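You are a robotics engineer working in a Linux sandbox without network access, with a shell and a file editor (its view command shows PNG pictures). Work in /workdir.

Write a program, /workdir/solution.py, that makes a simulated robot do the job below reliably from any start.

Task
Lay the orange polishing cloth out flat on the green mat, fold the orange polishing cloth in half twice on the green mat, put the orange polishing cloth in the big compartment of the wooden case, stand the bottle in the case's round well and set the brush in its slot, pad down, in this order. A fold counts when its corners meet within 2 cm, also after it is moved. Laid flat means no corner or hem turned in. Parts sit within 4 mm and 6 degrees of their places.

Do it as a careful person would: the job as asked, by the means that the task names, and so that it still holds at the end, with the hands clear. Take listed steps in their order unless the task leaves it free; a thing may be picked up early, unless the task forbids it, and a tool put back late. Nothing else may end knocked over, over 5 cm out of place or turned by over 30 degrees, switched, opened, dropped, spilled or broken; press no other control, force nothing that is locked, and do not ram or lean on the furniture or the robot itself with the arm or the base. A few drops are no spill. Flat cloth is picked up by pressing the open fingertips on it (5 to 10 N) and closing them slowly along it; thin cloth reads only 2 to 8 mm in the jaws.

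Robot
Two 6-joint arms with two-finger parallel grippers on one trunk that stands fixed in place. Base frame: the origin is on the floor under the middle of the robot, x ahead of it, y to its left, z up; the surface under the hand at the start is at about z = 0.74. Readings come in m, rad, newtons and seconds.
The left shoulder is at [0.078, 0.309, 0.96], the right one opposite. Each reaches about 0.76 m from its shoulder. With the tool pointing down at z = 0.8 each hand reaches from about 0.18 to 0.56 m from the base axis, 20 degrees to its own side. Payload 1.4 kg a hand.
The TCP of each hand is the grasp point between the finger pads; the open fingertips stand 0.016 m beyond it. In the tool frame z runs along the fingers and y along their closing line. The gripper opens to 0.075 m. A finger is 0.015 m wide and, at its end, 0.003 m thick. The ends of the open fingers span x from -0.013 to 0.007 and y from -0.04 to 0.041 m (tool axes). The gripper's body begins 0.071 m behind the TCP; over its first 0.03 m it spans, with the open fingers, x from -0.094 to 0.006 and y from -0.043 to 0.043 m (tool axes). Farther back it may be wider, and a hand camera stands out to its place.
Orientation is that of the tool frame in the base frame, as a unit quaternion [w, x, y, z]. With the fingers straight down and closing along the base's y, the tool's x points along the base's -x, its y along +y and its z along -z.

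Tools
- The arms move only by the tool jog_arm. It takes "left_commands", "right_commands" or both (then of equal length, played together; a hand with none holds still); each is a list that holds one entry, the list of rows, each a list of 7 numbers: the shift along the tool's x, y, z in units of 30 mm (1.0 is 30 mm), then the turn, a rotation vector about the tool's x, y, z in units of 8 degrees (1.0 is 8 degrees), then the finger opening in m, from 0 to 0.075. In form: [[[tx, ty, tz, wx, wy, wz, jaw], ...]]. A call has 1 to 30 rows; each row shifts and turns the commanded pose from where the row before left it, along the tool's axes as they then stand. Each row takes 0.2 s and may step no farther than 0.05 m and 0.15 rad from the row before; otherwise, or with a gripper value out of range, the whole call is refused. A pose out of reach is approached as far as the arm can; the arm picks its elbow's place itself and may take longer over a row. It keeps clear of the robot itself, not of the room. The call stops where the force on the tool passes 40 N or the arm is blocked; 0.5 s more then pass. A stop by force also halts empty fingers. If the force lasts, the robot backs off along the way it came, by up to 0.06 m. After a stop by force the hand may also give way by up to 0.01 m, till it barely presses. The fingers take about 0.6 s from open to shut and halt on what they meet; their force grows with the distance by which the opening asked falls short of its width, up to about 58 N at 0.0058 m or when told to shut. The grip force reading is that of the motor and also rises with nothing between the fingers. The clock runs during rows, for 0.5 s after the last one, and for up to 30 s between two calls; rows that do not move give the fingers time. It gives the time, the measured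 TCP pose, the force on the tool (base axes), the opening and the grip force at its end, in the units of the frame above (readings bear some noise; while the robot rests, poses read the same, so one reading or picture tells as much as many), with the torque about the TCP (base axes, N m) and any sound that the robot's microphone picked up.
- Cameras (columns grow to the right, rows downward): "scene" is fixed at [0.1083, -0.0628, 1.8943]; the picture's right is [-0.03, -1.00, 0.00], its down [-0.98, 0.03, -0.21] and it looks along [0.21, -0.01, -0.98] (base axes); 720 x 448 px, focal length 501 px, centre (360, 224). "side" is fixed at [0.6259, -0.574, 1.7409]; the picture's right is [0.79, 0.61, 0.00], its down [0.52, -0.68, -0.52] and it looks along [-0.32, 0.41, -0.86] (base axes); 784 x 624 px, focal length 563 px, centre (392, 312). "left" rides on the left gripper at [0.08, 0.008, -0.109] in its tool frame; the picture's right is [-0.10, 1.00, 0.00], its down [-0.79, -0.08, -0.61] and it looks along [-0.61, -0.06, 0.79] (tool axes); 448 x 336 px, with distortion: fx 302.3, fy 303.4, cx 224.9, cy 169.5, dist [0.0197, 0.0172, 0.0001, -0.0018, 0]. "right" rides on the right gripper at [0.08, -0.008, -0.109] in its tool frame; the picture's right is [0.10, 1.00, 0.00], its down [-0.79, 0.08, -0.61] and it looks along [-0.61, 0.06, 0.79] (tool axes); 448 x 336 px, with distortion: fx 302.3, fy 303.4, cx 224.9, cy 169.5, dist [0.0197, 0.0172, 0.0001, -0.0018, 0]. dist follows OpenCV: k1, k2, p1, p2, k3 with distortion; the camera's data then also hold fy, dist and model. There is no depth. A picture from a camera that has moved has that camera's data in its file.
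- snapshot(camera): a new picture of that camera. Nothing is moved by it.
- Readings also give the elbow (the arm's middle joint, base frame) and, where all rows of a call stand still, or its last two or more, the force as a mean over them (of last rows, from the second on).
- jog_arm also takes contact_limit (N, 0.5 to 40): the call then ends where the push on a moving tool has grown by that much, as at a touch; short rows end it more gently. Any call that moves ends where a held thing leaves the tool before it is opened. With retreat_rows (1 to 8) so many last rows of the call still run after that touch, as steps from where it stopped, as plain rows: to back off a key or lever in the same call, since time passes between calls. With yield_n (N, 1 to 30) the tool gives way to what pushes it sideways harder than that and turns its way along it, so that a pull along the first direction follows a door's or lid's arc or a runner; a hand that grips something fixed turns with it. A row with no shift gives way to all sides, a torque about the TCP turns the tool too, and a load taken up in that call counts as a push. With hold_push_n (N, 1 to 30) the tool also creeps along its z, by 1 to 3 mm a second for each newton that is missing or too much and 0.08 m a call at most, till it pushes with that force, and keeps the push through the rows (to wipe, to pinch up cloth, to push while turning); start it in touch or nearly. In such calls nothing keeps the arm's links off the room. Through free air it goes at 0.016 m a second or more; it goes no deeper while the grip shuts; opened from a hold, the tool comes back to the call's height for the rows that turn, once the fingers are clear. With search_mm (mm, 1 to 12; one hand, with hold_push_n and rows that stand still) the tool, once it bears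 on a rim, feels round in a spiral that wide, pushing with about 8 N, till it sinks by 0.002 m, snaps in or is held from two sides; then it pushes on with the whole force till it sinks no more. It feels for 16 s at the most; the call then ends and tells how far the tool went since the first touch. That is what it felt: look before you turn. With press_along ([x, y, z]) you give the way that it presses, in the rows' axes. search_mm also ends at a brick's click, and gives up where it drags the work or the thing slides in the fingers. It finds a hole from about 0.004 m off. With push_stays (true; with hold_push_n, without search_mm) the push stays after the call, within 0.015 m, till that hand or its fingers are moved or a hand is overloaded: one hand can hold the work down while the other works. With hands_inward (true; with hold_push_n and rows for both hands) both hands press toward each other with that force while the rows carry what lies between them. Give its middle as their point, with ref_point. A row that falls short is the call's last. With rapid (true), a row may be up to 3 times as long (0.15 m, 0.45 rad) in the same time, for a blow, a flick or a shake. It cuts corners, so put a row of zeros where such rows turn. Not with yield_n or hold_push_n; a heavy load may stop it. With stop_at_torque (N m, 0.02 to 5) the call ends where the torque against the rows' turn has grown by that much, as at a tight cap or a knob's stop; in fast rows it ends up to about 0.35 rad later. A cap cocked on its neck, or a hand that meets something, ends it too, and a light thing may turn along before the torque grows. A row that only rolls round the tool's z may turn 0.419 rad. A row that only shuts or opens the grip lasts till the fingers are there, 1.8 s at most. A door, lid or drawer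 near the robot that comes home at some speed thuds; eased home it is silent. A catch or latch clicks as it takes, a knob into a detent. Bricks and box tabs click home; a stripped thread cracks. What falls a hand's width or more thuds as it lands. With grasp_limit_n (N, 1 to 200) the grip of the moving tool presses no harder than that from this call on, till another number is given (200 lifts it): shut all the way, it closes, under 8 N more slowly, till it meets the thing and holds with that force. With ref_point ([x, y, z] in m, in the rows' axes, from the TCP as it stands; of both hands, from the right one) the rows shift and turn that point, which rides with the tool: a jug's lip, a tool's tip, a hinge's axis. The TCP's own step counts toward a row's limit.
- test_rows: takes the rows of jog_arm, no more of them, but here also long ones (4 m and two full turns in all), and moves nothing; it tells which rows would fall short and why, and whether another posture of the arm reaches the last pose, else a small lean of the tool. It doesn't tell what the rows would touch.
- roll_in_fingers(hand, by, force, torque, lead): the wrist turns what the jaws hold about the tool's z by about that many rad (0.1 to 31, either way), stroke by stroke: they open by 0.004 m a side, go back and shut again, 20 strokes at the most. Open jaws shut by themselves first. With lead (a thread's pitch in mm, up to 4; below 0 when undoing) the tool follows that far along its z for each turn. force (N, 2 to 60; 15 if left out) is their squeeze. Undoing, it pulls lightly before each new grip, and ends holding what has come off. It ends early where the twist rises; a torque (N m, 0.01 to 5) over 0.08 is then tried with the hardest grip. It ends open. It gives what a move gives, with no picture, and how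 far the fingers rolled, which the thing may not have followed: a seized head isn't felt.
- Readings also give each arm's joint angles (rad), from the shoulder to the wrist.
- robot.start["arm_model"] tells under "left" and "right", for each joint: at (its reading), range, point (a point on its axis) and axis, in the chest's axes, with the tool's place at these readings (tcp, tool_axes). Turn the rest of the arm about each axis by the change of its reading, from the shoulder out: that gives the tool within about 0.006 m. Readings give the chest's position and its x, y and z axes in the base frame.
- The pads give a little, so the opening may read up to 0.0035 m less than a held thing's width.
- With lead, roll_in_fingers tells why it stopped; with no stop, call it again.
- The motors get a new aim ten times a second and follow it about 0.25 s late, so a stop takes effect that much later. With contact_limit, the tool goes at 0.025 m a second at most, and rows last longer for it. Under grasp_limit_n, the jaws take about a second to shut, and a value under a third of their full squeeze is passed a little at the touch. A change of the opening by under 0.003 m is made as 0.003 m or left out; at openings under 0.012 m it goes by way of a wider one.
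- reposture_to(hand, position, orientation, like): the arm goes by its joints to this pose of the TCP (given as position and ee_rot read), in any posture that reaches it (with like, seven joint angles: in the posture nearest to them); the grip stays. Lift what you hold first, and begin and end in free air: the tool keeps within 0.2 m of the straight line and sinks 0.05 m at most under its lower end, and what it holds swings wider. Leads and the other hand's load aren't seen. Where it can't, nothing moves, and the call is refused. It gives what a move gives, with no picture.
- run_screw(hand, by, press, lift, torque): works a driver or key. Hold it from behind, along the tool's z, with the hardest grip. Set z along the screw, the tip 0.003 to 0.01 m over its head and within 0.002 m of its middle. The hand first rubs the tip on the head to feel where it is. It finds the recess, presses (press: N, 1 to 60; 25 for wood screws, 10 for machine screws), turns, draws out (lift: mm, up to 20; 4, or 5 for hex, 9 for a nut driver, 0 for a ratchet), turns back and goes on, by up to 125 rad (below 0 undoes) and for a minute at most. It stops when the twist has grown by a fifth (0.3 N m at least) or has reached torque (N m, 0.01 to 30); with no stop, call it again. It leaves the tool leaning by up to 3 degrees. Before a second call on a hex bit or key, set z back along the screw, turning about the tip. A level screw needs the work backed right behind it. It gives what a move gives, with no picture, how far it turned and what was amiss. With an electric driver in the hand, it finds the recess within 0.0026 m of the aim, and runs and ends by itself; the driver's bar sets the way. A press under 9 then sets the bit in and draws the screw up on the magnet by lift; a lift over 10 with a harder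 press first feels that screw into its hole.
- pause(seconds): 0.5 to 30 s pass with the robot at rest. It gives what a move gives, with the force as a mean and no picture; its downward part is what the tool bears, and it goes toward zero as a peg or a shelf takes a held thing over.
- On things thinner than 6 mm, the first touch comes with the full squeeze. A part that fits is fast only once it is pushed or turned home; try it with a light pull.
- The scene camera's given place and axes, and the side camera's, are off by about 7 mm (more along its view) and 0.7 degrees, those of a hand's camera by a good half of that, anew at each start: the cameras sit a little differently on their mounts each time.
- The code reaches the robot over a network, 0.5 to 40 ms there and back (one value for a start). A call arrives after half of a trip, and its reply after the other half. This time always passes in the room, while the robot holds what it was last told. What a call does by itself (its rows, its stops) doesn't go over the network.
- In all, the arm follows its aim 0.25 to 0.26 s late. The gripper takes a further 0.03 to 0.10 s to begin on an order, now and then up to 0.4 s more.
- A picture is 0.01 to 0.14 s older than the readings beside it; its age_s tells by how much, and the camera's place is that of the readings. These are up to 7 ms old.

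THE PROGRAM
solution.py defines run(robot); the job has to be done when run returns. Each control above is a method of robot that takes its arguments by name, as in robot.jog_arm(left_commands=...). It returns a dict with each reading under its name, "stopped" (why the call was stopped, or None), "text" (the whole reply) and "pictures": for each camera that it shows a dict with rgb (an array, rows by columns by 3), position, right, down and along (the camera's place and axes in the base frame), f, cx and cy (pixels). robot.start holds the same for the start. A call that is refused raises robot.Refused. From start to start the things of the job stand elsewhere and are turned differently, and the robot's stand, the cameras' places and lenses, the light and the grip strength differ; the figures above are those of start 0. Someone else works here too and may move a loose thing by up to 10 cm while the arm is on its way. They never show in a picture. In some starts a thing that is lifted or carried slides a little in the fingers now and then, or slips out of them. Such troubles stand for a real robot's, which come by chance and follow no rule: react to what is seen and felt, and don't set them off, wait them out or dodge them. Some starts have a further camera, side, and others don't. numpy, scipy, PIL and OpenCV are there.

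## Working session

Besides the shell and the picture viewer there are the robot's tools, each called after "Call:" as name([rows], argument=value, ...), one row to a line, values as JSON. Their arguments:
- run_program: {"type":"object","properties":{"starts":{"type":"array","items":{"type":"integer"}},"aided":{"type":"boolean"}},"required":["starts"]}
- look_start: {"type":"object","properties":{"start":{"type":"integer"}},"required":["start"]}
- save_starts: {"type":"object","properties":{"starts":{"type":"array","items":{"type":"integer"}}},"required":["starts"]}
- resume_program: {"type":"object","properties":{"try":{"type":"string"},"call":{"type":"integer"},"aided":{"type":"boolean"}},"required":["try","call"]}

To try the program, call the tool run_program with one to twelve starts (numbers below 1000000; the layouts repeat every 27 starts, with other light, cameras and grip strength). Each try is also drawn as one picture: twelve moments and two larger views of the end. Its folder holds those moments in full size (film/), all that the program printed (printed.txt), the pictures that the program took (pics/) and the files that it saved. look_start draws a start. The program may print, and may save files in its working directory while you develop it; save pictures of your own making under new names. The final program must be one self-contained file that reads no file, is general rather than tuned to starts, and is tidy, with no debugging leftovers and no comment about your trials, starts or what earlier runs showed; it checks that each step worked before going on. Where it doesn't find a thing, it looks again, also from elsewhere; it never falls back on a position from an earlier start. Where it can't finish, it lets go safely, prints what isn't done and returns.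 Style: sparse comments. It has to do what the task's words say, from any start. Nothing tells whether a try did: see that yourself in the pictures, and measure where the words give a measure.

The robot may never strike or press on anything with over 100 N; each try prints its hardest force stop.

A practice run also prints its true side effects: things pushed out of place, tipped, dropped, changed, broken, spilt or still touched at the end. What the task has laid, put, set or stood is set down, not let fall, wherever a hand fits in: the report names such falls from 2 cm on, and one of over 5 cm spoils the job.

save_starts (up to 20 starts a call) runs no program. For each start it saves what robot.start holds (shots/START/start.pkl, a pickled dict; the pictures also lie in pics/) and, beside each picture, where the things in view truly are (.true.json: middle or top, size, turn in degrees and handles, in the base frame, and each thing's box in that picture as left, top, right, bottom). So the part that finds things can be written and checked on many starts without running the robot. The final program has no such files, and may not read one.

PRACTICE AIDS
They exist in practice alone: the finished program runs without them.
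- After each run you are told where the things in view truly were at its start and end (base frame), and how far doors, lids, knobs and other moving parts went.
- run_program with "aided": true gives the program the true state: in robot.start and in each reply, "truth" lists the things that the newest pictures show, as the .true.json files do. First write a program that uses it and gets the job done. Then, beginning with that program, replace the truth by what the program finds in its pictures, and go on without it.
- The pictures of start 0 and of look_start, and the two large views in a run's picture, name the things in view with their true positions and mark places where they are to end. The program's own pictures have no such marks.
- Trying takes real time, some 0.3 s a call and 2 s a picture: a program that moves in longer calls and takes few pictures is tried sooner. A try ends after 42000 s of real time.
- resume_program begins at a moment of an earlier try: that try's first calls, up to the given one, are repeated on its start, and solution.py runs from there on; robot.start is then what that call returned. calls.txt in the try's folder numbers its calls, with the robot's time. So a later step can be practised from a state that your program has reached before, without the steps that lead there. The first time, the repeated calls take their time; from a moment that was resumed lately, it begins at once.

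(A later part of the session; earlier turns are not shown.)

View /workdir/view/t.png

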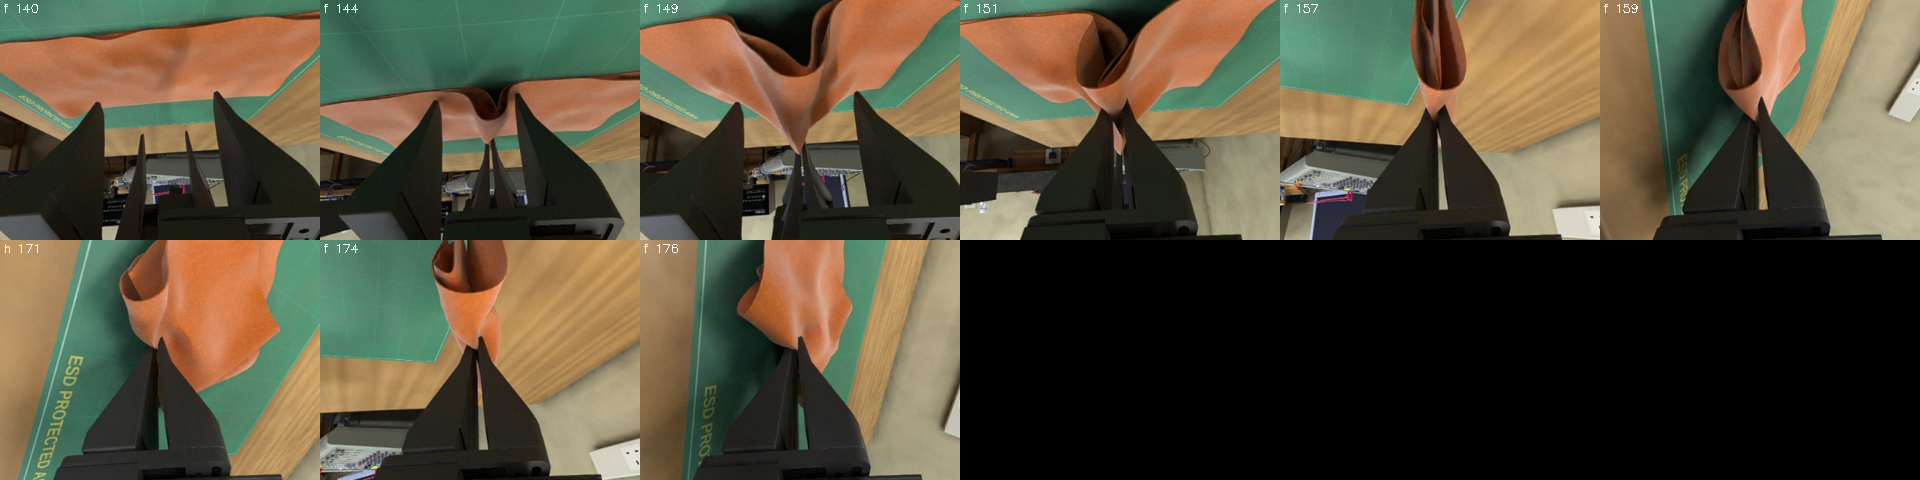

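```bash
cd /workdir && ls && ls src tools && wc -c src/* && cat src/a_core.py
```

```text
pics
runs
shots
solution.py
src
src_bak_060
src_bak_108
start0
tools
view
src:
a_core.py
b_hands.py
c_see.py
d_spread.py
dev.py
e_fold.py
exp1.py
exp10.py
exp11.py
exp12.py
exp13.py
exp14.py
exp15.py
exp16.py
exp17.py
exp18.py
exp19.py
exp2.py
exp20.py
exp21.py
exp22.py
exp23.py
exp24.py
exp25.py
exp26.py
exp27.py
exp28.py
exp29.py
exp3.py
exp30.py
exp31.py
exp32.py
exp33.py
exp34.py
exp35.py
exp36.py
exp37.py
exp38.py
exp4.py
exp40.py
exp41.py
exp42.py
exp43.py
exp44.py
exp45.py
exp46.py
exp47.py
exp48.py
exp49.py
exp5.py
exp50.py
exp51.py
exp52.py
exp53.py
exp54.py
exp55.py
exp56.py
exp57.py
exp58.py
exp6.py
exp7.py
exp8.py
exp9.py
exp_cal.py
f_things.py
full.py
g_stow.py
h_run.py
k.py
kin0.py
old_fold.py
x_util.py

tools:
both.sh
build.py
calfit.py
calfit2.py
calfit3.py
calfit4.py
caseortho.py
cl.py
coarse.py
col.py
colfit.py
crop.py
down.txt
drawshape.py
dry.py
fittest.py
flat.txt
kp.py
last.sh
lib.py
mid.py
near.py
off.py
ortho.py
over.py
overview.py
poses.py
raw.py
ridge.txt
seq.py
shapefit.py
side.py
square.txt
strip.txt
sum.sh
t1.py
t2.py
t3.py
t4.py
t5.py
tile.py
tips.py
tips2.py
v.sh
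zoom.py
 25804 src/a_core.py
  9035 src/b_hands.py
  6588 src/c_see.py
 12944 src/d_spread.py
  5597 src/dev.py
 15053 src/e_fold.py
  2406 src/exp1.py
  1694 src/exp10.py
   656 src/exp11.py
   777 src/exp12.py
  1000 src/exp13.py
    95 src/exp14.py
   722 src/exp15.py
   864 src/exp16.py
  1498 src/exp17.py
  1053 src/exp18.py
    98 src/exp19.py
  1265 src/exp2.py
  1192 src/exp20.py
  1693 src/exp21.py
  1048 src/exp22.py
   988 src/exp23.py
  1094 src/exp24.py
  2031 src/exp25.py
  2328 src/exp26.py
  3910 src/exp27.py
  2757 src/exp28.py
  1538 src/exp29.py
  2792 src/exp3.py
  1815 src/exp30.py
  3398 src/exp31.py
  3294 src/exp32.py
   434 src/exp33.py
   948 src/exp34.py
  1616 src/exp35.py
  1177 src/exp36.py
  2476 src/exp37.py
  4098 src/exp38.py
  1725 src/exp4.py
   641 src/exp40.py
   939 src/exp41.py
  1441 src/exp42.py
  1677 src/exp43.py
   242 src/exp44.py
  1914 src/exp45.py
  1195 src/exp46.py
  1289 src/exp47.py
   889 src/exp48.py
   290 src/exp49.py
  1467 src/exp5.py
  2334 src/exp50.py
  1046 src/exp51.py
  2062 src/exp52.py
   511 src/exp53.py
  2281 src/exp54.py
   313 src/exp55.py
  3661 src/exp56.py
   802 src/exp57.py
  2073 src/exp58.py
  1611 src/exp6.py
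  1553 src/exp7.py
   164 src/exp8.py
  3015 src/exp9.py
  2632 src/exp_cal.py
  9456 src/f_things.py
    76 src/full.py
 10119 src/g_stow.py
   899 src/h_run.py
  1383 src/k.py
  2031 src/kin0.py
  7868 src/old_fold.py
  2566 src/x_util.py
199941 total
"""Spread, fold and pack the polishing cloth, then stow the bottle and the brush."""
import re
from itertools import chain, product

import cv2
import numpy as np
from scipy import ndimage as ndi
from scipy.spatial import ConvexHull
from scipy.spatial.transform import Rotation

TABLE = 0.74
MAT_HALF = np.array([0.15, 0.18])
OPEN = 0.075
TIP = 0.016
UP = np.array([0.0, 0.0, 1.0])
DOWN = np.diag([-1.0, 1.0, -1.0])


class Failed(Exception):
    pass


class Setback(Failed):
    """A step went wrong in a way that another try may mend."""


def must(done, what="a move was cut short"):
    if not done:
        raise Setback(what)


# ---------------------------------------------------------------- geometry

def rot(v):
    return cv2.Rodrigues(np.array(v, float))[0]


def rotvec(R):
    return Rotation.from_matrix(R).as_rotvec()


def norm(v):
    return float(np.linalg.norm(v))


def unit(v):
    v = np.asarray(v, float)
    return v / (np.linalg.norm(v, axis=-1, keepdims=True) + 1e-12)


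def heading(v):
    return float(np.arctan2(v[1], v[0]))


def way(angle):
    return np.array([np.cos(angle), np.sin(angle)])


def wrap(angle, period=2 * np.pi):
    return (angle + period / 2) % period - period / 2


def at(xy, height=0.0):
    return np.array([xy[0], xy[1], TABLE + height])


def tool(yaw, tilt=0.0, lean=0.0):
    """Fingers down, closing across `yaw`; tilt swings them towards `yaw`, lean to its left."""
    return rot([0, 0, yaw]) @ rot([lean, 0, 0]) @ rot([0, -tilt, 0]) @ DOWN


def blend(a, b, t):
    return a[0] + (b[0] - a[0]) * t, a[1] @ rot(rotvec(a[1].T @ b[1]) * t)


class View:
    """A picture with the pose of its camera."""

    def __init__(self, pic):
        self.rgb = np.asarray(pic["rgb"])
        self.pos = np.array(pic["position"], float)
        axes = np.array([pic["right"], pic["down"], pic["along"]], float).T
        self.R = Rotation.from_matrix(axes).as_matrix()
        self.K = np.array([[pic["f"], 0, pic["cx"] - 0.5],
                           [0, pic.get("fy", pic["f"]), pic["cy"] - 0.5], [0, 0, 1]], float)
        self.dist = np.array(pic.get("dist", np.zeros(5)), float)
        self.hidden = np.zeros(self.rgb.shape[:2], np.uint8)

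    def hide(self, points):
        hull = cv2.convexHull(np.round(self.project(points)).astype(np.int32))
        cv2.fillConvexPoly(self.hidden, hull, 1)
        cv2.polylines(self.hidden, [hull], True, 1, 4)

    def tones(self, pixels):
        tones = chroma(self.rgb, 0.6 * pixels) * np.float32([2, 1.5, 1])
        return np.where(self.hidden[..., None], np.nan, tones)

    def rays(self, uv):
        uv = np.asarray(uv, float).reshape(-1, 1, 2)
        flat = cv2.undistortPoints(uv, self.K, self.dist).reshape(-1, 2)
        return unit(np.c_[flat, np.ones(len(flat))])

    def hit(self, uv, height=0.0):
        d = self.rays(uv) @ self.R.T
        return self.pos + d * ((TABLE + height - self.pos[2]) / np.minimum(d[:, 2], -1e-3))[:, None]

    def project(self, points):
        c = (np.asarray(points, float) - self.pos) @ self.R
        z = np.maximum(c[..., 2], 1e-3)
        x, y = np.clip(c[..., 0] / z, -3, 3), np.clip(c[..., 1] / z, -3, 3)
        k1, k2, p1, p2, k3 = self.dist
        r2 = np.minimum(x * x + y * y, 1.5)
        gain = 1 + r2 * (k1 + r2 * (k2 + r2 * k3))
        u = x * gain + 2 * p1 * x * y + p2 * (r2 + 2 * x * x)
        v = y * gain + p1 * (r2 + 2 * y * y) + 2 * p2 * x * y
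        uv = np.stack([u * self.K[0, 0] + self.K[0, 2], v * self.K[1, 1] + self.K[1, 2]], -1)
        uv[c[..., 2] < 1e-3] = -1e4
        return uv

    def sample(self, image, points, fill=0.0):
        """Values of `image` where these 3-D points (a 2-D array of them) appear."""
        uv = self.project(points).astype(np.float32)
        return cv2.remap(image.astype(np.float32), uv[..., 0], uv[..., 1], cv2.INTER_LINEAR,
                         borderValue=(fill,) * 4)


class Grid:
    """A square raster on the table: rows run along x, columns along y."""

    def __init__(self, centre, half, step):
        self.step = step
        self.origin = np.array(centre[:2], float) - half
        n = int(round(2 * half / step)) + 1
        self.xy = self.origin + np.stack(np.mgrid[:n, :n], -1) * step

    def points(self, height=0.0):
        return np.dstack([self.xy, np.full(self.xy.shape[:2], TABLE + height)])

    def cell(self, xy):
        return (np.asarray(xy, float)[..., :2] - self.origin) / self.step

    def value(self, image, xy):
        c = self.cell(xy)
        flat = ndi.map_coordinates(image.astype(np.float32), c.reshape(-1, 2).T, order=1)
        return flat.reshape(c.shape[:-1])


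# ---------------------------------------------------------------- arms

REST = np.array([0, 0, np.pi / 2, np.pi / 2, np.pi / 2, 0])
LOW = np.array([-2.58, -1.53, 0.50, -1.535, 0.035, -2.059])
HIGH = np.array([2.58, 2.05, 3.05, 1.535, 3.106, 2.059])
WRIST = np.array([-0.044, 0, -0.1663])
FINGERTIPS = np.array([[0.0056, -0.0396, TIP], [0.0056, 0.0396, TIP]])
FINGER = [np.array([(x, y, z) for z, low, high, thick in part for x in (low, high) for y in (0, thick)]) for part in (
    ((TIP, -0.013, 0.007, 0.004), (-0.005, -0.02, 0.008, 0.008)),
    ((-0.005, -0.02, 0.008, 0.008), (-0.07, -0.04, 0.02, 0.03)))]
SAG = np.radians([0, 0.033, 0.06, 0.22, 0.2, 0])
STIFFNESS = np.array([80, 80, 80, 10, 10, 10])
PLAY = np.radians([0, 0, 0, 0.08, 0.14, 0])
# base shift and tilt, six joint zeros, camera shift and turn
PRIOR = np.array([0.014, 0.012, 0.003, 0.004, 0.014, 0.012, 0.008, 0.01, 0.035, 0.025, 0.06,
                  0.006, 0.004, 0.007, 0.007, 0.005, 0.005])


class Arm:
    """Kinematics of one arm, as read from the motors and as calibrated against the mat."""

    def __init__(self, side, start):
        self.side = side
        self.sign = s = 1 if side == "left" else -1
        self.base = np.array([0.06, 0.3 * s])
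        self.pivots = np.array([[0.06, 0, 0.9191], [0.08, 0, 0.96], [0.08, 0, 1.224], [0.325, 0, 1.284],
                                [0.3645, 0, 1.21], [0.325, 0, 1.1747]]) + [0, 0.3 * s, 0]
        self.axes = np.array([[0, 0, -s], [0, 1, 0], [0, 1, 0], [0, 1, 0], [s, 0, 0], [0, 0, s]], float)
        self.rest_tcp = np.array([0.281, 0.3 * s, 1.0437])
        self.lens = np.array([0.0802, 0.0078, -0.1102] if s > 0 else [0.0792, -0.0067, -0.1089])
        self.lens_axes = rot(np.radians([-28.45, -31.36, 91.71] if s > 0 else [-30.55, -27.72, 81.04]))
        self.error = np.zeros(len(PRIOR))
        self.jaw = OPEN
        self.holding = 0.0
        self.body = 0.0
        self.read(start)
        self.command = self.reading

    def read(self, reply):
        w, x, y, z = reply[self.side + "_ee_rot"]
        self.reading = (np.array(reply[self.side + "_position"], float),
                        Rotation.from_quat([x, y, z, w]).as_matrix())
        self.q = np.array(reply[self.side + "_joint angles"], float)[[0, 1, 3, 4, 5, 6]]
        self.width = reply[self.side + "_grip_width"]
        self.grip = reply[self.side + "_grasp_force"]
        self.force = np.array(reply.get(self.side + "_mean force", reply[self.side + "_wrist_force"]), float)

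    def chain(self, q, R=np.eye(3), t=np.zeros(3)):
        pivots, axes = np.zeros((6, 3)), np.zeros((6, 3))
        for i, (o, a) in enumerate(zip(self.pivots, self.axes)):
            pivots[i], axes[i] = R @ o + t, R @ a
            turn = rot(a * (q[i] - REST[i]))
            R, t = R @ turn, t + R @ (o - turn @ o)
        return (R @ self.rest_tcp + t, R @ DOWN), pivots, axes

    def joints(self, pose):
        """Joint angles for a pose, and how far (rad) they stay inside their ranges."""
        p, R = pose
        w = p + R @ WRIST - [*self.base, 0.96]
        yaw = np.arctan2(w[1], w[0])
        M = rot([0, 0, -yaw]) @ R @ DOWN
        pitch, swing = np.arctan2(M[0, 2], M[2, 2]), np.arcsin(np.clip(-M[1, 2], -1, 1))
        roll = np.arctan2(M[1, 0], M[1, 1])
        r, z = np.hypot(w[0], w[1]) - 0.02 + 0.074 * np.sin(pitch), w[2] + 0.074 * np.cos(pitch)
        upper, fore = 0.264, np.hypot(0.245, 0.06)
        c = (r * r + z * z - upper ** 2 - fore ** 2) / (2 * upper * fore)
        bend = np.arccos(np.clip(c, -1, 1))
        shoulder = np.arctan2(r, z) - np.arctan2(fore * np.sin(bend), upper + fore * np.cos(bend))
        elbow = bend - np.arctan2(0.245, 0.06)
        s = self.sign
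        q = np.array([-s * yaw, shoulder, elbow, pitch - shoulder - elbow, s * swing, s * roll]) + REST
        return q, min(((q - LOW) * [1, 1, 0.4, 1, 1, 1]).min(), (HIGH - q).min()) - 10 * max(c - 1, 0)

    def true_chain(self, q):
        (p, R), o, a = self.chain(q)
        wrist = p + R @ WRIST
        masses = np.array([1.2, 1.0, 0.45, 0.4, 0.35, 0.75])
        centres = np.array([(o[1] + o[2]) / 2, (o[2] + o[3]) / 2, o[3], (o[3] + wrist) / 2, wrist,
                            p + R @ [-0.035, 0, -0.09]])
        load = np.zeros(6)
        for i, first in ((1, 0), (2, 1), (3, 3), (4, 4)):
            arm = masses[first:] @ (centres[first:] - o[i])
            load[i] = 9.81 * (a[i, 1] * arm[0] - a[i, 0] * arm[1])
        e = self.error
        tilt = rot([e[3], e[4], 0])
        q = q + e[5:11] + SAG * load + PLAY * np.tanh(load / 0.1)
        return self.chain(q, tilt, e[:3] + self.pivots[0] - tilt @ self.pivots[0])

    def true(self, pose):
        """Where the tool really is when the motors read `pose`."""
        q = self.joints(pose)[0]
        (p0, R0), (p1, R1) = self.chain(q)[0], self.true_chain(q)[0]
        return p1 + pose[0] - p0, R1 @ rot(rotvec(R0.T @ pose[1]))

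    def nominal(self, pose):
        guess = pose
        for _ in range(3):
            p, R = self.true(guess)
            guess = guess[0] + pose[0] - p, rot(rotvec(pose[1] @ R.T @ guess[1]))
        return guess

    def margin(self, pose):
        rough = self.joints(pose)[1]
        return self.joints(self.nominal(pose))[1] if -0.3 < rough < 0.35 else rough

    @property
    def pose(self):
        return self.true(self.reading)

    @property
    def aim(self):
        return self.true(self.command)

    def pressing(self, pose, newtons, point=(0, 0, TIP)):
        """The command under which this point of the tool at `pose` bears straight down with this force."""
        q = self.joints(self.nominal(pose))[0]
        (p, R), o, a = self.chain(q)
        return self.chain(q - newtons * np.cross(a, p + R @ point - o)[:, 2] / STIFFNESS)[0]

    def bearing(self, xy):
        return heading(np.asarray(xy)[:2] - self.base)

    def camera(self, pose):
        e = self.error
        return pose[0] + pose[1] @ (self.lens + e[11:14]), pose[1] @ self.lens_axes @ rot(e[14:])

    def place(self, view):
        """Gives a hand picture the true pose of its camera."""
        if not hasattr(view, "reading"):
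            R = view.R @ self.lens_axes.T
            view.reading = (view.pos - R @ self.lens, R)
        view.tool = self.true(view.reading)
        view.pos, view.R = self.camera(view.tool)
        return view

    def calibrate(self, views, mat):
        edges = [(v, v.rays(uv)) for v in views for uv in [mat_edge(v)] if len(uv) > 10]
        tips = find_fingertips(views)
        if len(edges) < 4:
            return False
        loose = np.linalg.inv(np.diag(np.repeat([0.0004, 0.0012], 3) ** 2))
        for k in range(12):
            H, g = np.diag(1 / PRIOR ** 2), -self.error / PRIOR ** 2
            misses = []
            for view, rays in edges:
                self.place(view)
                r, J = mat.misfit(view.pos, view.R, rays)
                misses.append(np.abs(r))
                _, o, a = self.true_chain(self.joints(view.reading)[0])
                o, a = np.vstack([o[0], o[0], o]), np.vstack([np.eye(3)[:2], a])
                T = np.zeros((6, len(PRIOR)))
                T[:3, :3], T[:3, 3:11], T[3:, 3:11] = np.eye(3), np.cross(a, view.pos - o).T, a.T
                T[:3, 11:14], T[3:, 14:] = view.tool[1], view.R
                Jw = J / (1.44 * (1 + (r / max(1.0, 30 * 0.5 ** k)) ** 2))[:, None]
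                keep = T.T @ loose @ np.linalg.inv(loose + J.T @ Jw)
                H += keep @ J.T @ Jw @ T
                g -= keep @ Jw.T @ r
            for tip, ray in zip(FINGERTIPS, tips):
                axes = self.lens_axes @ rot(self.error[14:])
                c = axes.T @ (tip - self.lens - self.error[11:14])
                P = np.array([[1, 0, -c[0] / c[2]], [0, 1, -c[1] / c[2]]]) / c[2] / 0.0018
                J = np.zeros((2, len(PRIOR)))
                J[:, 11:14], J[:, 14:] = -P @ axes.T, P @ np.cross(np.eye(3), c)
                r = (c[:2] / c[2] - ray[:2] / ray[2]) / 0.0018
                w = 1 / (1 + (norm(r) / max(4.0, 100 * 0.5 ** k)) ** 2)
                H += w * J.T @ J
                g -= w * J.T @ r
            self.error = self.error + np.linalg.solve(H, g)
        for view in views:
            self.place(view)
        self.fit = np.median(np.concatenate(misses))
        return self.fit < 0.8


def find_fingertips(views):
    light = np.median([v.rgb.astype(np.float32).sum(2) for v in views], 0)
    found = []
    for left in (90, 250):
        patch = light[85:190, left:left + 110]
        dark = cv2.resize(patch, None, fx=4, fy=4) < np.percentile(patch, [3, 60]).mean()
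        v, u = np.nonzero(largest(dark))
        top = v < v.min() + 6
        found.append([(u[top].mean() + 0.5) / 4 - 0.5 + left, v.min() / 4 + 84.5])
    return views[0].rays(found)


def largest(mask):
    labels, count = ndi.label(mask)
    return labels == np.argmax(np.bincount(labels[mask])) if count else mask


# ---------------------------------------------------------------- the mat

def greenness(rgb, blur=0.8):
    im = cv2.GaussianBlur(rgb.astype(np.float32), (0, 0), blur)
    light = im.sum(2) + 10
    green = (im[..., 1] - im[..., 0]) / light
    return green, light, (green > 0.03) & (im[..., 1] > im[..., 2]) & (light > 120)


def chroma(rgb, blur=0.7):
    """Redness, yellowness and brightness, all as logarithms."""
    log = np.log(cv2.GaussianBlur(rgb.astype(np.float32), (0, 0), blur) + 4)
    return np.dstack([log[..., 0] - log[..., 1], log[..., 1] - log[..., 2], log[..., 0]])


def mat_edge(view):
    """Sub-pixel points where the mat meets the bare table."""
    green, light, mask = greenness(view.rgb)
    mask = cv2.morphologyEx(mask.astype(np.uint8), cv2.MORPH_OPEN, np.ones((3, 3), np.uint8))
    steps = np.arange(-5, 5.01, 0.5)
    found = [np.zeros((0, 2))]
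    for c in cv2.findContours(mask, cv2.RETR_EXTERNAL, cv2.CHAIN_APPROX_NONE)[0]:
        if cv2.contourArea(c) < 300:
            continue
        c = c[:, 0].astype(float)
        t = unit(np.roll(c, -4, 0) - np.roll(c, 4, 0))
        out = np.c_[-t[:, 1], t[:, 0]]
        P = c[:, None] + out[:, None] * steps[:, None]
        G, L = (ndi.map_coordinates(a, [P[..., 1], P[..., 0]], order=1) for a in (green, light))
        good = (G[:, 0] > 0.05) & (G[:, -1] < -0.04) & (G[:, -1] > -0.19) & (L.min(1) > 0.65 * L[:, 0])
        D = G * L
        f = (D - D[:, -1:]) / (D[:, :1] - D[:, -1:] + 1e-6)
        i, n = np.maximum(np.argmax(f < 0.5, 1), 1), np.arange(len(c))
        k = steps[i - 1] + 0.5 * (f[n, i - 1] - 0.5) / (f[n, i - 1] - f[n, i] + 1e-6)
        found.append((c + out * k[:, None])[good][::3])
    return np.vstack(found)


class Mat:
    """The mat is the common reference of all cameras and both arms."""

    def __init__(self, centre, yaw):
        self.centre, self.yaw = np.array(centre, float), yaw
        self.R = rot([0, 0, yaw])

    def point(self, x, y):
        return self.centre + self.R[:2, :2] @ [x, y]

    def local(self, xy):
        return (np.asarray(xy)[..., :2] - self.centre) @ self.R[:2, :2]

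    def misfit(self, pos, R, rays):
        """Miss of each ray from the nearest edge, in pixels, and its slope by a twist of the camera."""
        d = rays @ R.T
        P = pos + d * ((TABLE - pos[2]) / np.minimum(d[:, 2], -1e-3))[:, None]
        local = self.local(P)
        over = np.abs(local) - MAT_HALF
        axis, n = np.argmax(over, 1), np.arange(len(P))
        out, along = self.R.T[axis] * np.sign(local[n, axis])[:, None], self.R.T[1 - axis]
        m = np.cross(P - out * over[n, axis][:, None] - pos, along)
        far = np.linalg.norm(m, axis=1, keepdims=True)
        scale = 302 * np.sign((m * out).sum(1))[:, None]
        return (m * d * scale / far).sum(1), np.c_[np.cross(d, along), np.cross(d, m)] * scale / far

    def table_colour(self, views):
        grid = Grid(self.centre, 0.3, 0.004)
        over = (np.abs(self.local(grid.xy)) - MAT_HALF).max(-1)
        ring = (over > 0.015) & (over < 0.08) & (self.local(grid.xy)[..., 0] > -0.1)
        seen = np.vstack([v.sample(chroma(v.rgb), grid.points(), np.nan)[ring] for v in views])
        seen = seen[np.isfinite(seen[:, 0])]
        return np.median(seen[(seen[:, 0] > 0.08) & (seen[:, 0] < 0.42) & (seen[:, 2] > 4.3)], 0)

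    def align(self, view):
        """Corrects the pose of a fixed camera."""
        rays = view.rays(mat_edge(view))
        if len(rays) < 30:
            return
        pos, R, x = view.pos, view.R, np.zeros(6)
        sigma = np.repeat([0.012, 0.012], 3)
        for k in range(10):
            r, J = self.misfit(pos + x[:3], rot(x[3:]) @ R, rays)
            Jw = J / (0.3 * (1 + (r / max(0.4, 10 * 0.5 ** k)) ** 2))[:, None]
            x -= np.linalg.solve(J.T @ Jw + np.diag(1 / sigma ** 2), Jw.T @ r + x / sigma ** 2)
        view.pos, view.R = pos + x[:3], rot(x[3:]) @ R


def find_mat(views):
    fits = []
    for view in views:
        grid = Grid([0.5, 0.0], 0.6, 0.004)
        seen = largest(ndi.binary_opening(view.sample(greenness(view.rgb)[2], grid.points()) > 0.5))
        if seen.sum() * grid.step ** 2 < 0.5 * 4 * MAT_HALF.prod():
            continue
        centre, size, angle = cv2.minAreaRect(grid.xy[seen].astype(np.float32))
        if np.abs(np.sort(size) - 2 * MAT_HALF).max() < 0.025:
            yaw = np.radians(angle) + (np.pi / 2 if size[0] > size[1] else 0)
            fits.append([*centre, wrap(yaw, np.pi)])
    if fits:
        x, y, yaw = np.mean(fits, 0)
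        return Mat([x, y], yaw)
    return None


# ---------------------------------------------------------------- motion

class Rig:
    """Both arms and all cameras, in the frame that the mat defines."""

    def __init__(self, robot):
        self.robot = robot
        self.left, self.right = self.arms = [Arm(side, robot.start) for side in ("left", "right")]
        self.fixed = {name: None for name in ("scene", "side") if name in robot.start["pictures"]}
        self.mat = self.case = None
        self.wood = {}
        self.obstacles = []

    def other(self, arm):
        return self.left if arm is self.right else self.right

    def send(self, plan, **options):
        """Plays lists of (nominal pose, jaw); returns whether all of it was carried out."""
        steps = [{arm: own[min(i, len(own) - 1)] for arm, own in plan.items()}
                 for i in range(max(len(own) for own in plan.values()))]
        resumed = 0
        while steps:
            rows, reached = {arm: [] for arm in plan}, []
            done = 0
            while done < len(steps) and len(reached) < 30:
                parts = 1
                for arm, ((p, R), _) in steps[done].items():
                    p0, R0 = arm.command
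                    parts = max(parts, np.ceil(max(norm(p - p0) / 0.048, norm(rotvec(R0.T @ R)) / 0.145)))
                for arm, (pose, arm.jaw) in steps[done].items():
                    (p0, R0), (p, R) = arm.command, blend(arm.command, pose, 1 / parts)
                    row = np.r_[R0.T @ (p - p0) / 0.03, np.degrees(rotvec(R0.T @ R)) / 8]
                    rows[arm].append([*np.where(np.abs(row) < 1e-6, 0, row).tolist(), float(arm.jaw)])
                    arm.command = p, R
                reached.append(done)
                done += parts == 1
            reply = self.robot.jog_arm(**{arm.side + "_commands": [rows[arm]] for arm in plan}, **options)
            self.text = reply["text"]  # DEV
            short = bool(reply["stopped"]) or "out of reach" in reply["text"]
            for arm in self.arms:
                arm.read(reply)
                if arm in plan and short:
                    arm.command = arm.reading
            for arm in self.arms:
                if arm.holding and arm.width < arm.holding:
                    arm.holding = 0.0
                    raise Setback("the %s hand lost its hold" % arm.side)
            if short:
                row = re.search(r"row (\d+)", str(reply["stopped"]))
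                resumed += 1
                if "left the tool" not in str(reply["stopped"]) or resumed > 3:
                    return False
                done = reached[min(int(row.group(1)) if row else 1, len(reached)) - 1]
            steps = steps[done:]
        return True

    def move(self, goals, speed=0.2, jaw=None, rest=0, **options):
        """Takes each arm through its list of true poses, all in step, on straight lines."""
        goals = {arm: [poses] if isinstance(poses, tuple) else poses for arm, poses in goals.items()}
        plan = {arm: [] for arm in goals}
        last = {arm: arm.aim for arm in goals}
        for i in range(max(len(poses) for poses in goals.values())):
            ends = {arm: poses[min(i, len(poses) - 1)] for arm, poses in goals.items()}
            count = max(max(norm(ends[a][0] - last[a][0]) / (0.2 * min(speed, 0.21)),
                            norm(rotvec(last[a][1].T @ ends[a][1])) / min(0.125, speed)) for a in goals)
            count = max(1, int(np.ceil(count)))
            for arm in goals:
                width = arm.jaw if jaw is None else jaw
                plan[arm] += [(arm.nominal(blend(last[arm], ends[arm], (k + 1) / count)), width)
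                              for k in range(count)]
            last = ends
        for steps in plan.values():
            steps += steps[-1:] * rest
        return self.send(plan, **options)

    def swing(self, goals, jaw=None, rest=1):
        """Like move, but through free air by the joints, so that no pose on the way is out of reach."""
        spans = {arm: (arm.joints(arm.command)[0], arm.joints(arm.nominal(pose))[0]) for arm, pose in goals.items()}
        count = 1
        for arm, (q0, q1) in spans.items():
            poses = [arm.chain(q0 + (q1 - q0) * t)[0] for t in np.linspace(0, 1, 9)]
            for (p0, R0), (p1, R1) in zip(poses, poses[1:]):
                count = max(count, int(np.ceil(8 * max(norm(p1 - p0) / 0.045, norm(rotvec(R0.T @ R1)) / 0.14))))
        plan = {}
        for arm, (q0, q1) in spans.items():
            q1 = np.clip(q1, LOW + 0.02, HIGH - 0.02)
            plan[arm] = [(arm.chain(q0 + (q1 - q0) * min(k + 1, count) / count)[0], arm.jaw if jaw is None else jaw)
                         for k in range(count + rest)]
        return self.send(plan)

    def grip(self, arms, jaw, rows=1, **options):
        return self.send({arm: [(arm.command, arm.jaw + (jaw - arm.jaw) * (k + 1) / rows) for k in range(rows)]
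                          for arm in arms}, **options)

    def look(self, camera):
        name = camera.side if isinstance(camera, Arm) else camera
        view = View(self.robot.snapshot(camera=name)["pictures"][name])
        view.wood = self.wood.get(name)
        if isinstance(camera, Arm):
            camera.place(view)
            view.hidden[262:, 70:] = 1
            for side, part in product((1, -1), FINGER):
                view.hide(view.tool[0] + ((part + [0, camera.width / 2, 0]) * [1, side, 1]) @ view.tool[1].T)
        elif self.fixed[name] is not None:
            view.pos, view.R = self.fixed[name]
        return view

    def overview(self):
        return [self.look(name) for name in self.fixed]

    def home(self, arm):
        return np.array([0.27, 0.42 * arm.sign, 0.98]), tool(0.45 * arm.sign, 0.1)

    def park(self, *arms):
        self.swing({arm: self.home(arm) for arm in arms or self.arms})

    def survey_poses(self, arm, count):
        """Well spread poses from which the hand camera sees the edges of the mat."""
        options = []
        for yaw, tilt, lean, far in product(np.linspace(-1.2, 1.2, 9), np.linspace(-0.4, 0.5, 6),
                                            (-0.35, 0, 0.35), (0.33, 0.40, 0.47)):
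            R = tool(arm.bearing(self.mat.centre) + yaw, tilt, lean)
            sight = R @ unit([-0.4, 0, 0.9])
            p = at(self.mat.centre) - far * sight - R @ arm.lens
            q, margin = arm.joints((p, R))
            if margin > 0.1 and sight[2] < -0.6 and p[2] > 0.9 and p[0] > 0.24 and p[1] * arm.sign > -0.14:
                options.append((q * [2, 1.5, 1.5, 1, 1.5, 0.7], (p, R)))
        chosen = [min(options, key=lambda o: o[0][5])]
        while len(chosen) < count:
            chosen.append(max(options, key=lambda o: min(norm(o[0] - c[0]) for c in chosen)))
        return [pose for _, pose in sorted(chosen, key=lambda o: o[0][5])]

    def calibrate(self):
        self.park()
        views = self.overview()
        self.mat = find_mat(views)
        for name, view in zip(self.fixed, views):
            self.mat.align(view)
            self.fixed[name] = view.pos, view.R
            self.wood[name] = self.mat.table_colour([view])
        for arm in self.arms:
            views = []
            for count in (8, 13):
                for pose in self.survey_poses(arm, count):
                    self.swing({arm: pose})
                    views.append(self.look(arm))
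                if arm.calibrate(views, self.mat):
                    break
            else:
                raise Failed("the %s hand's camera does not agree with the mat" % arm.side)
            self.wood[arm.side] = self.mat.table_colour(views)
            self.park(arm)
```

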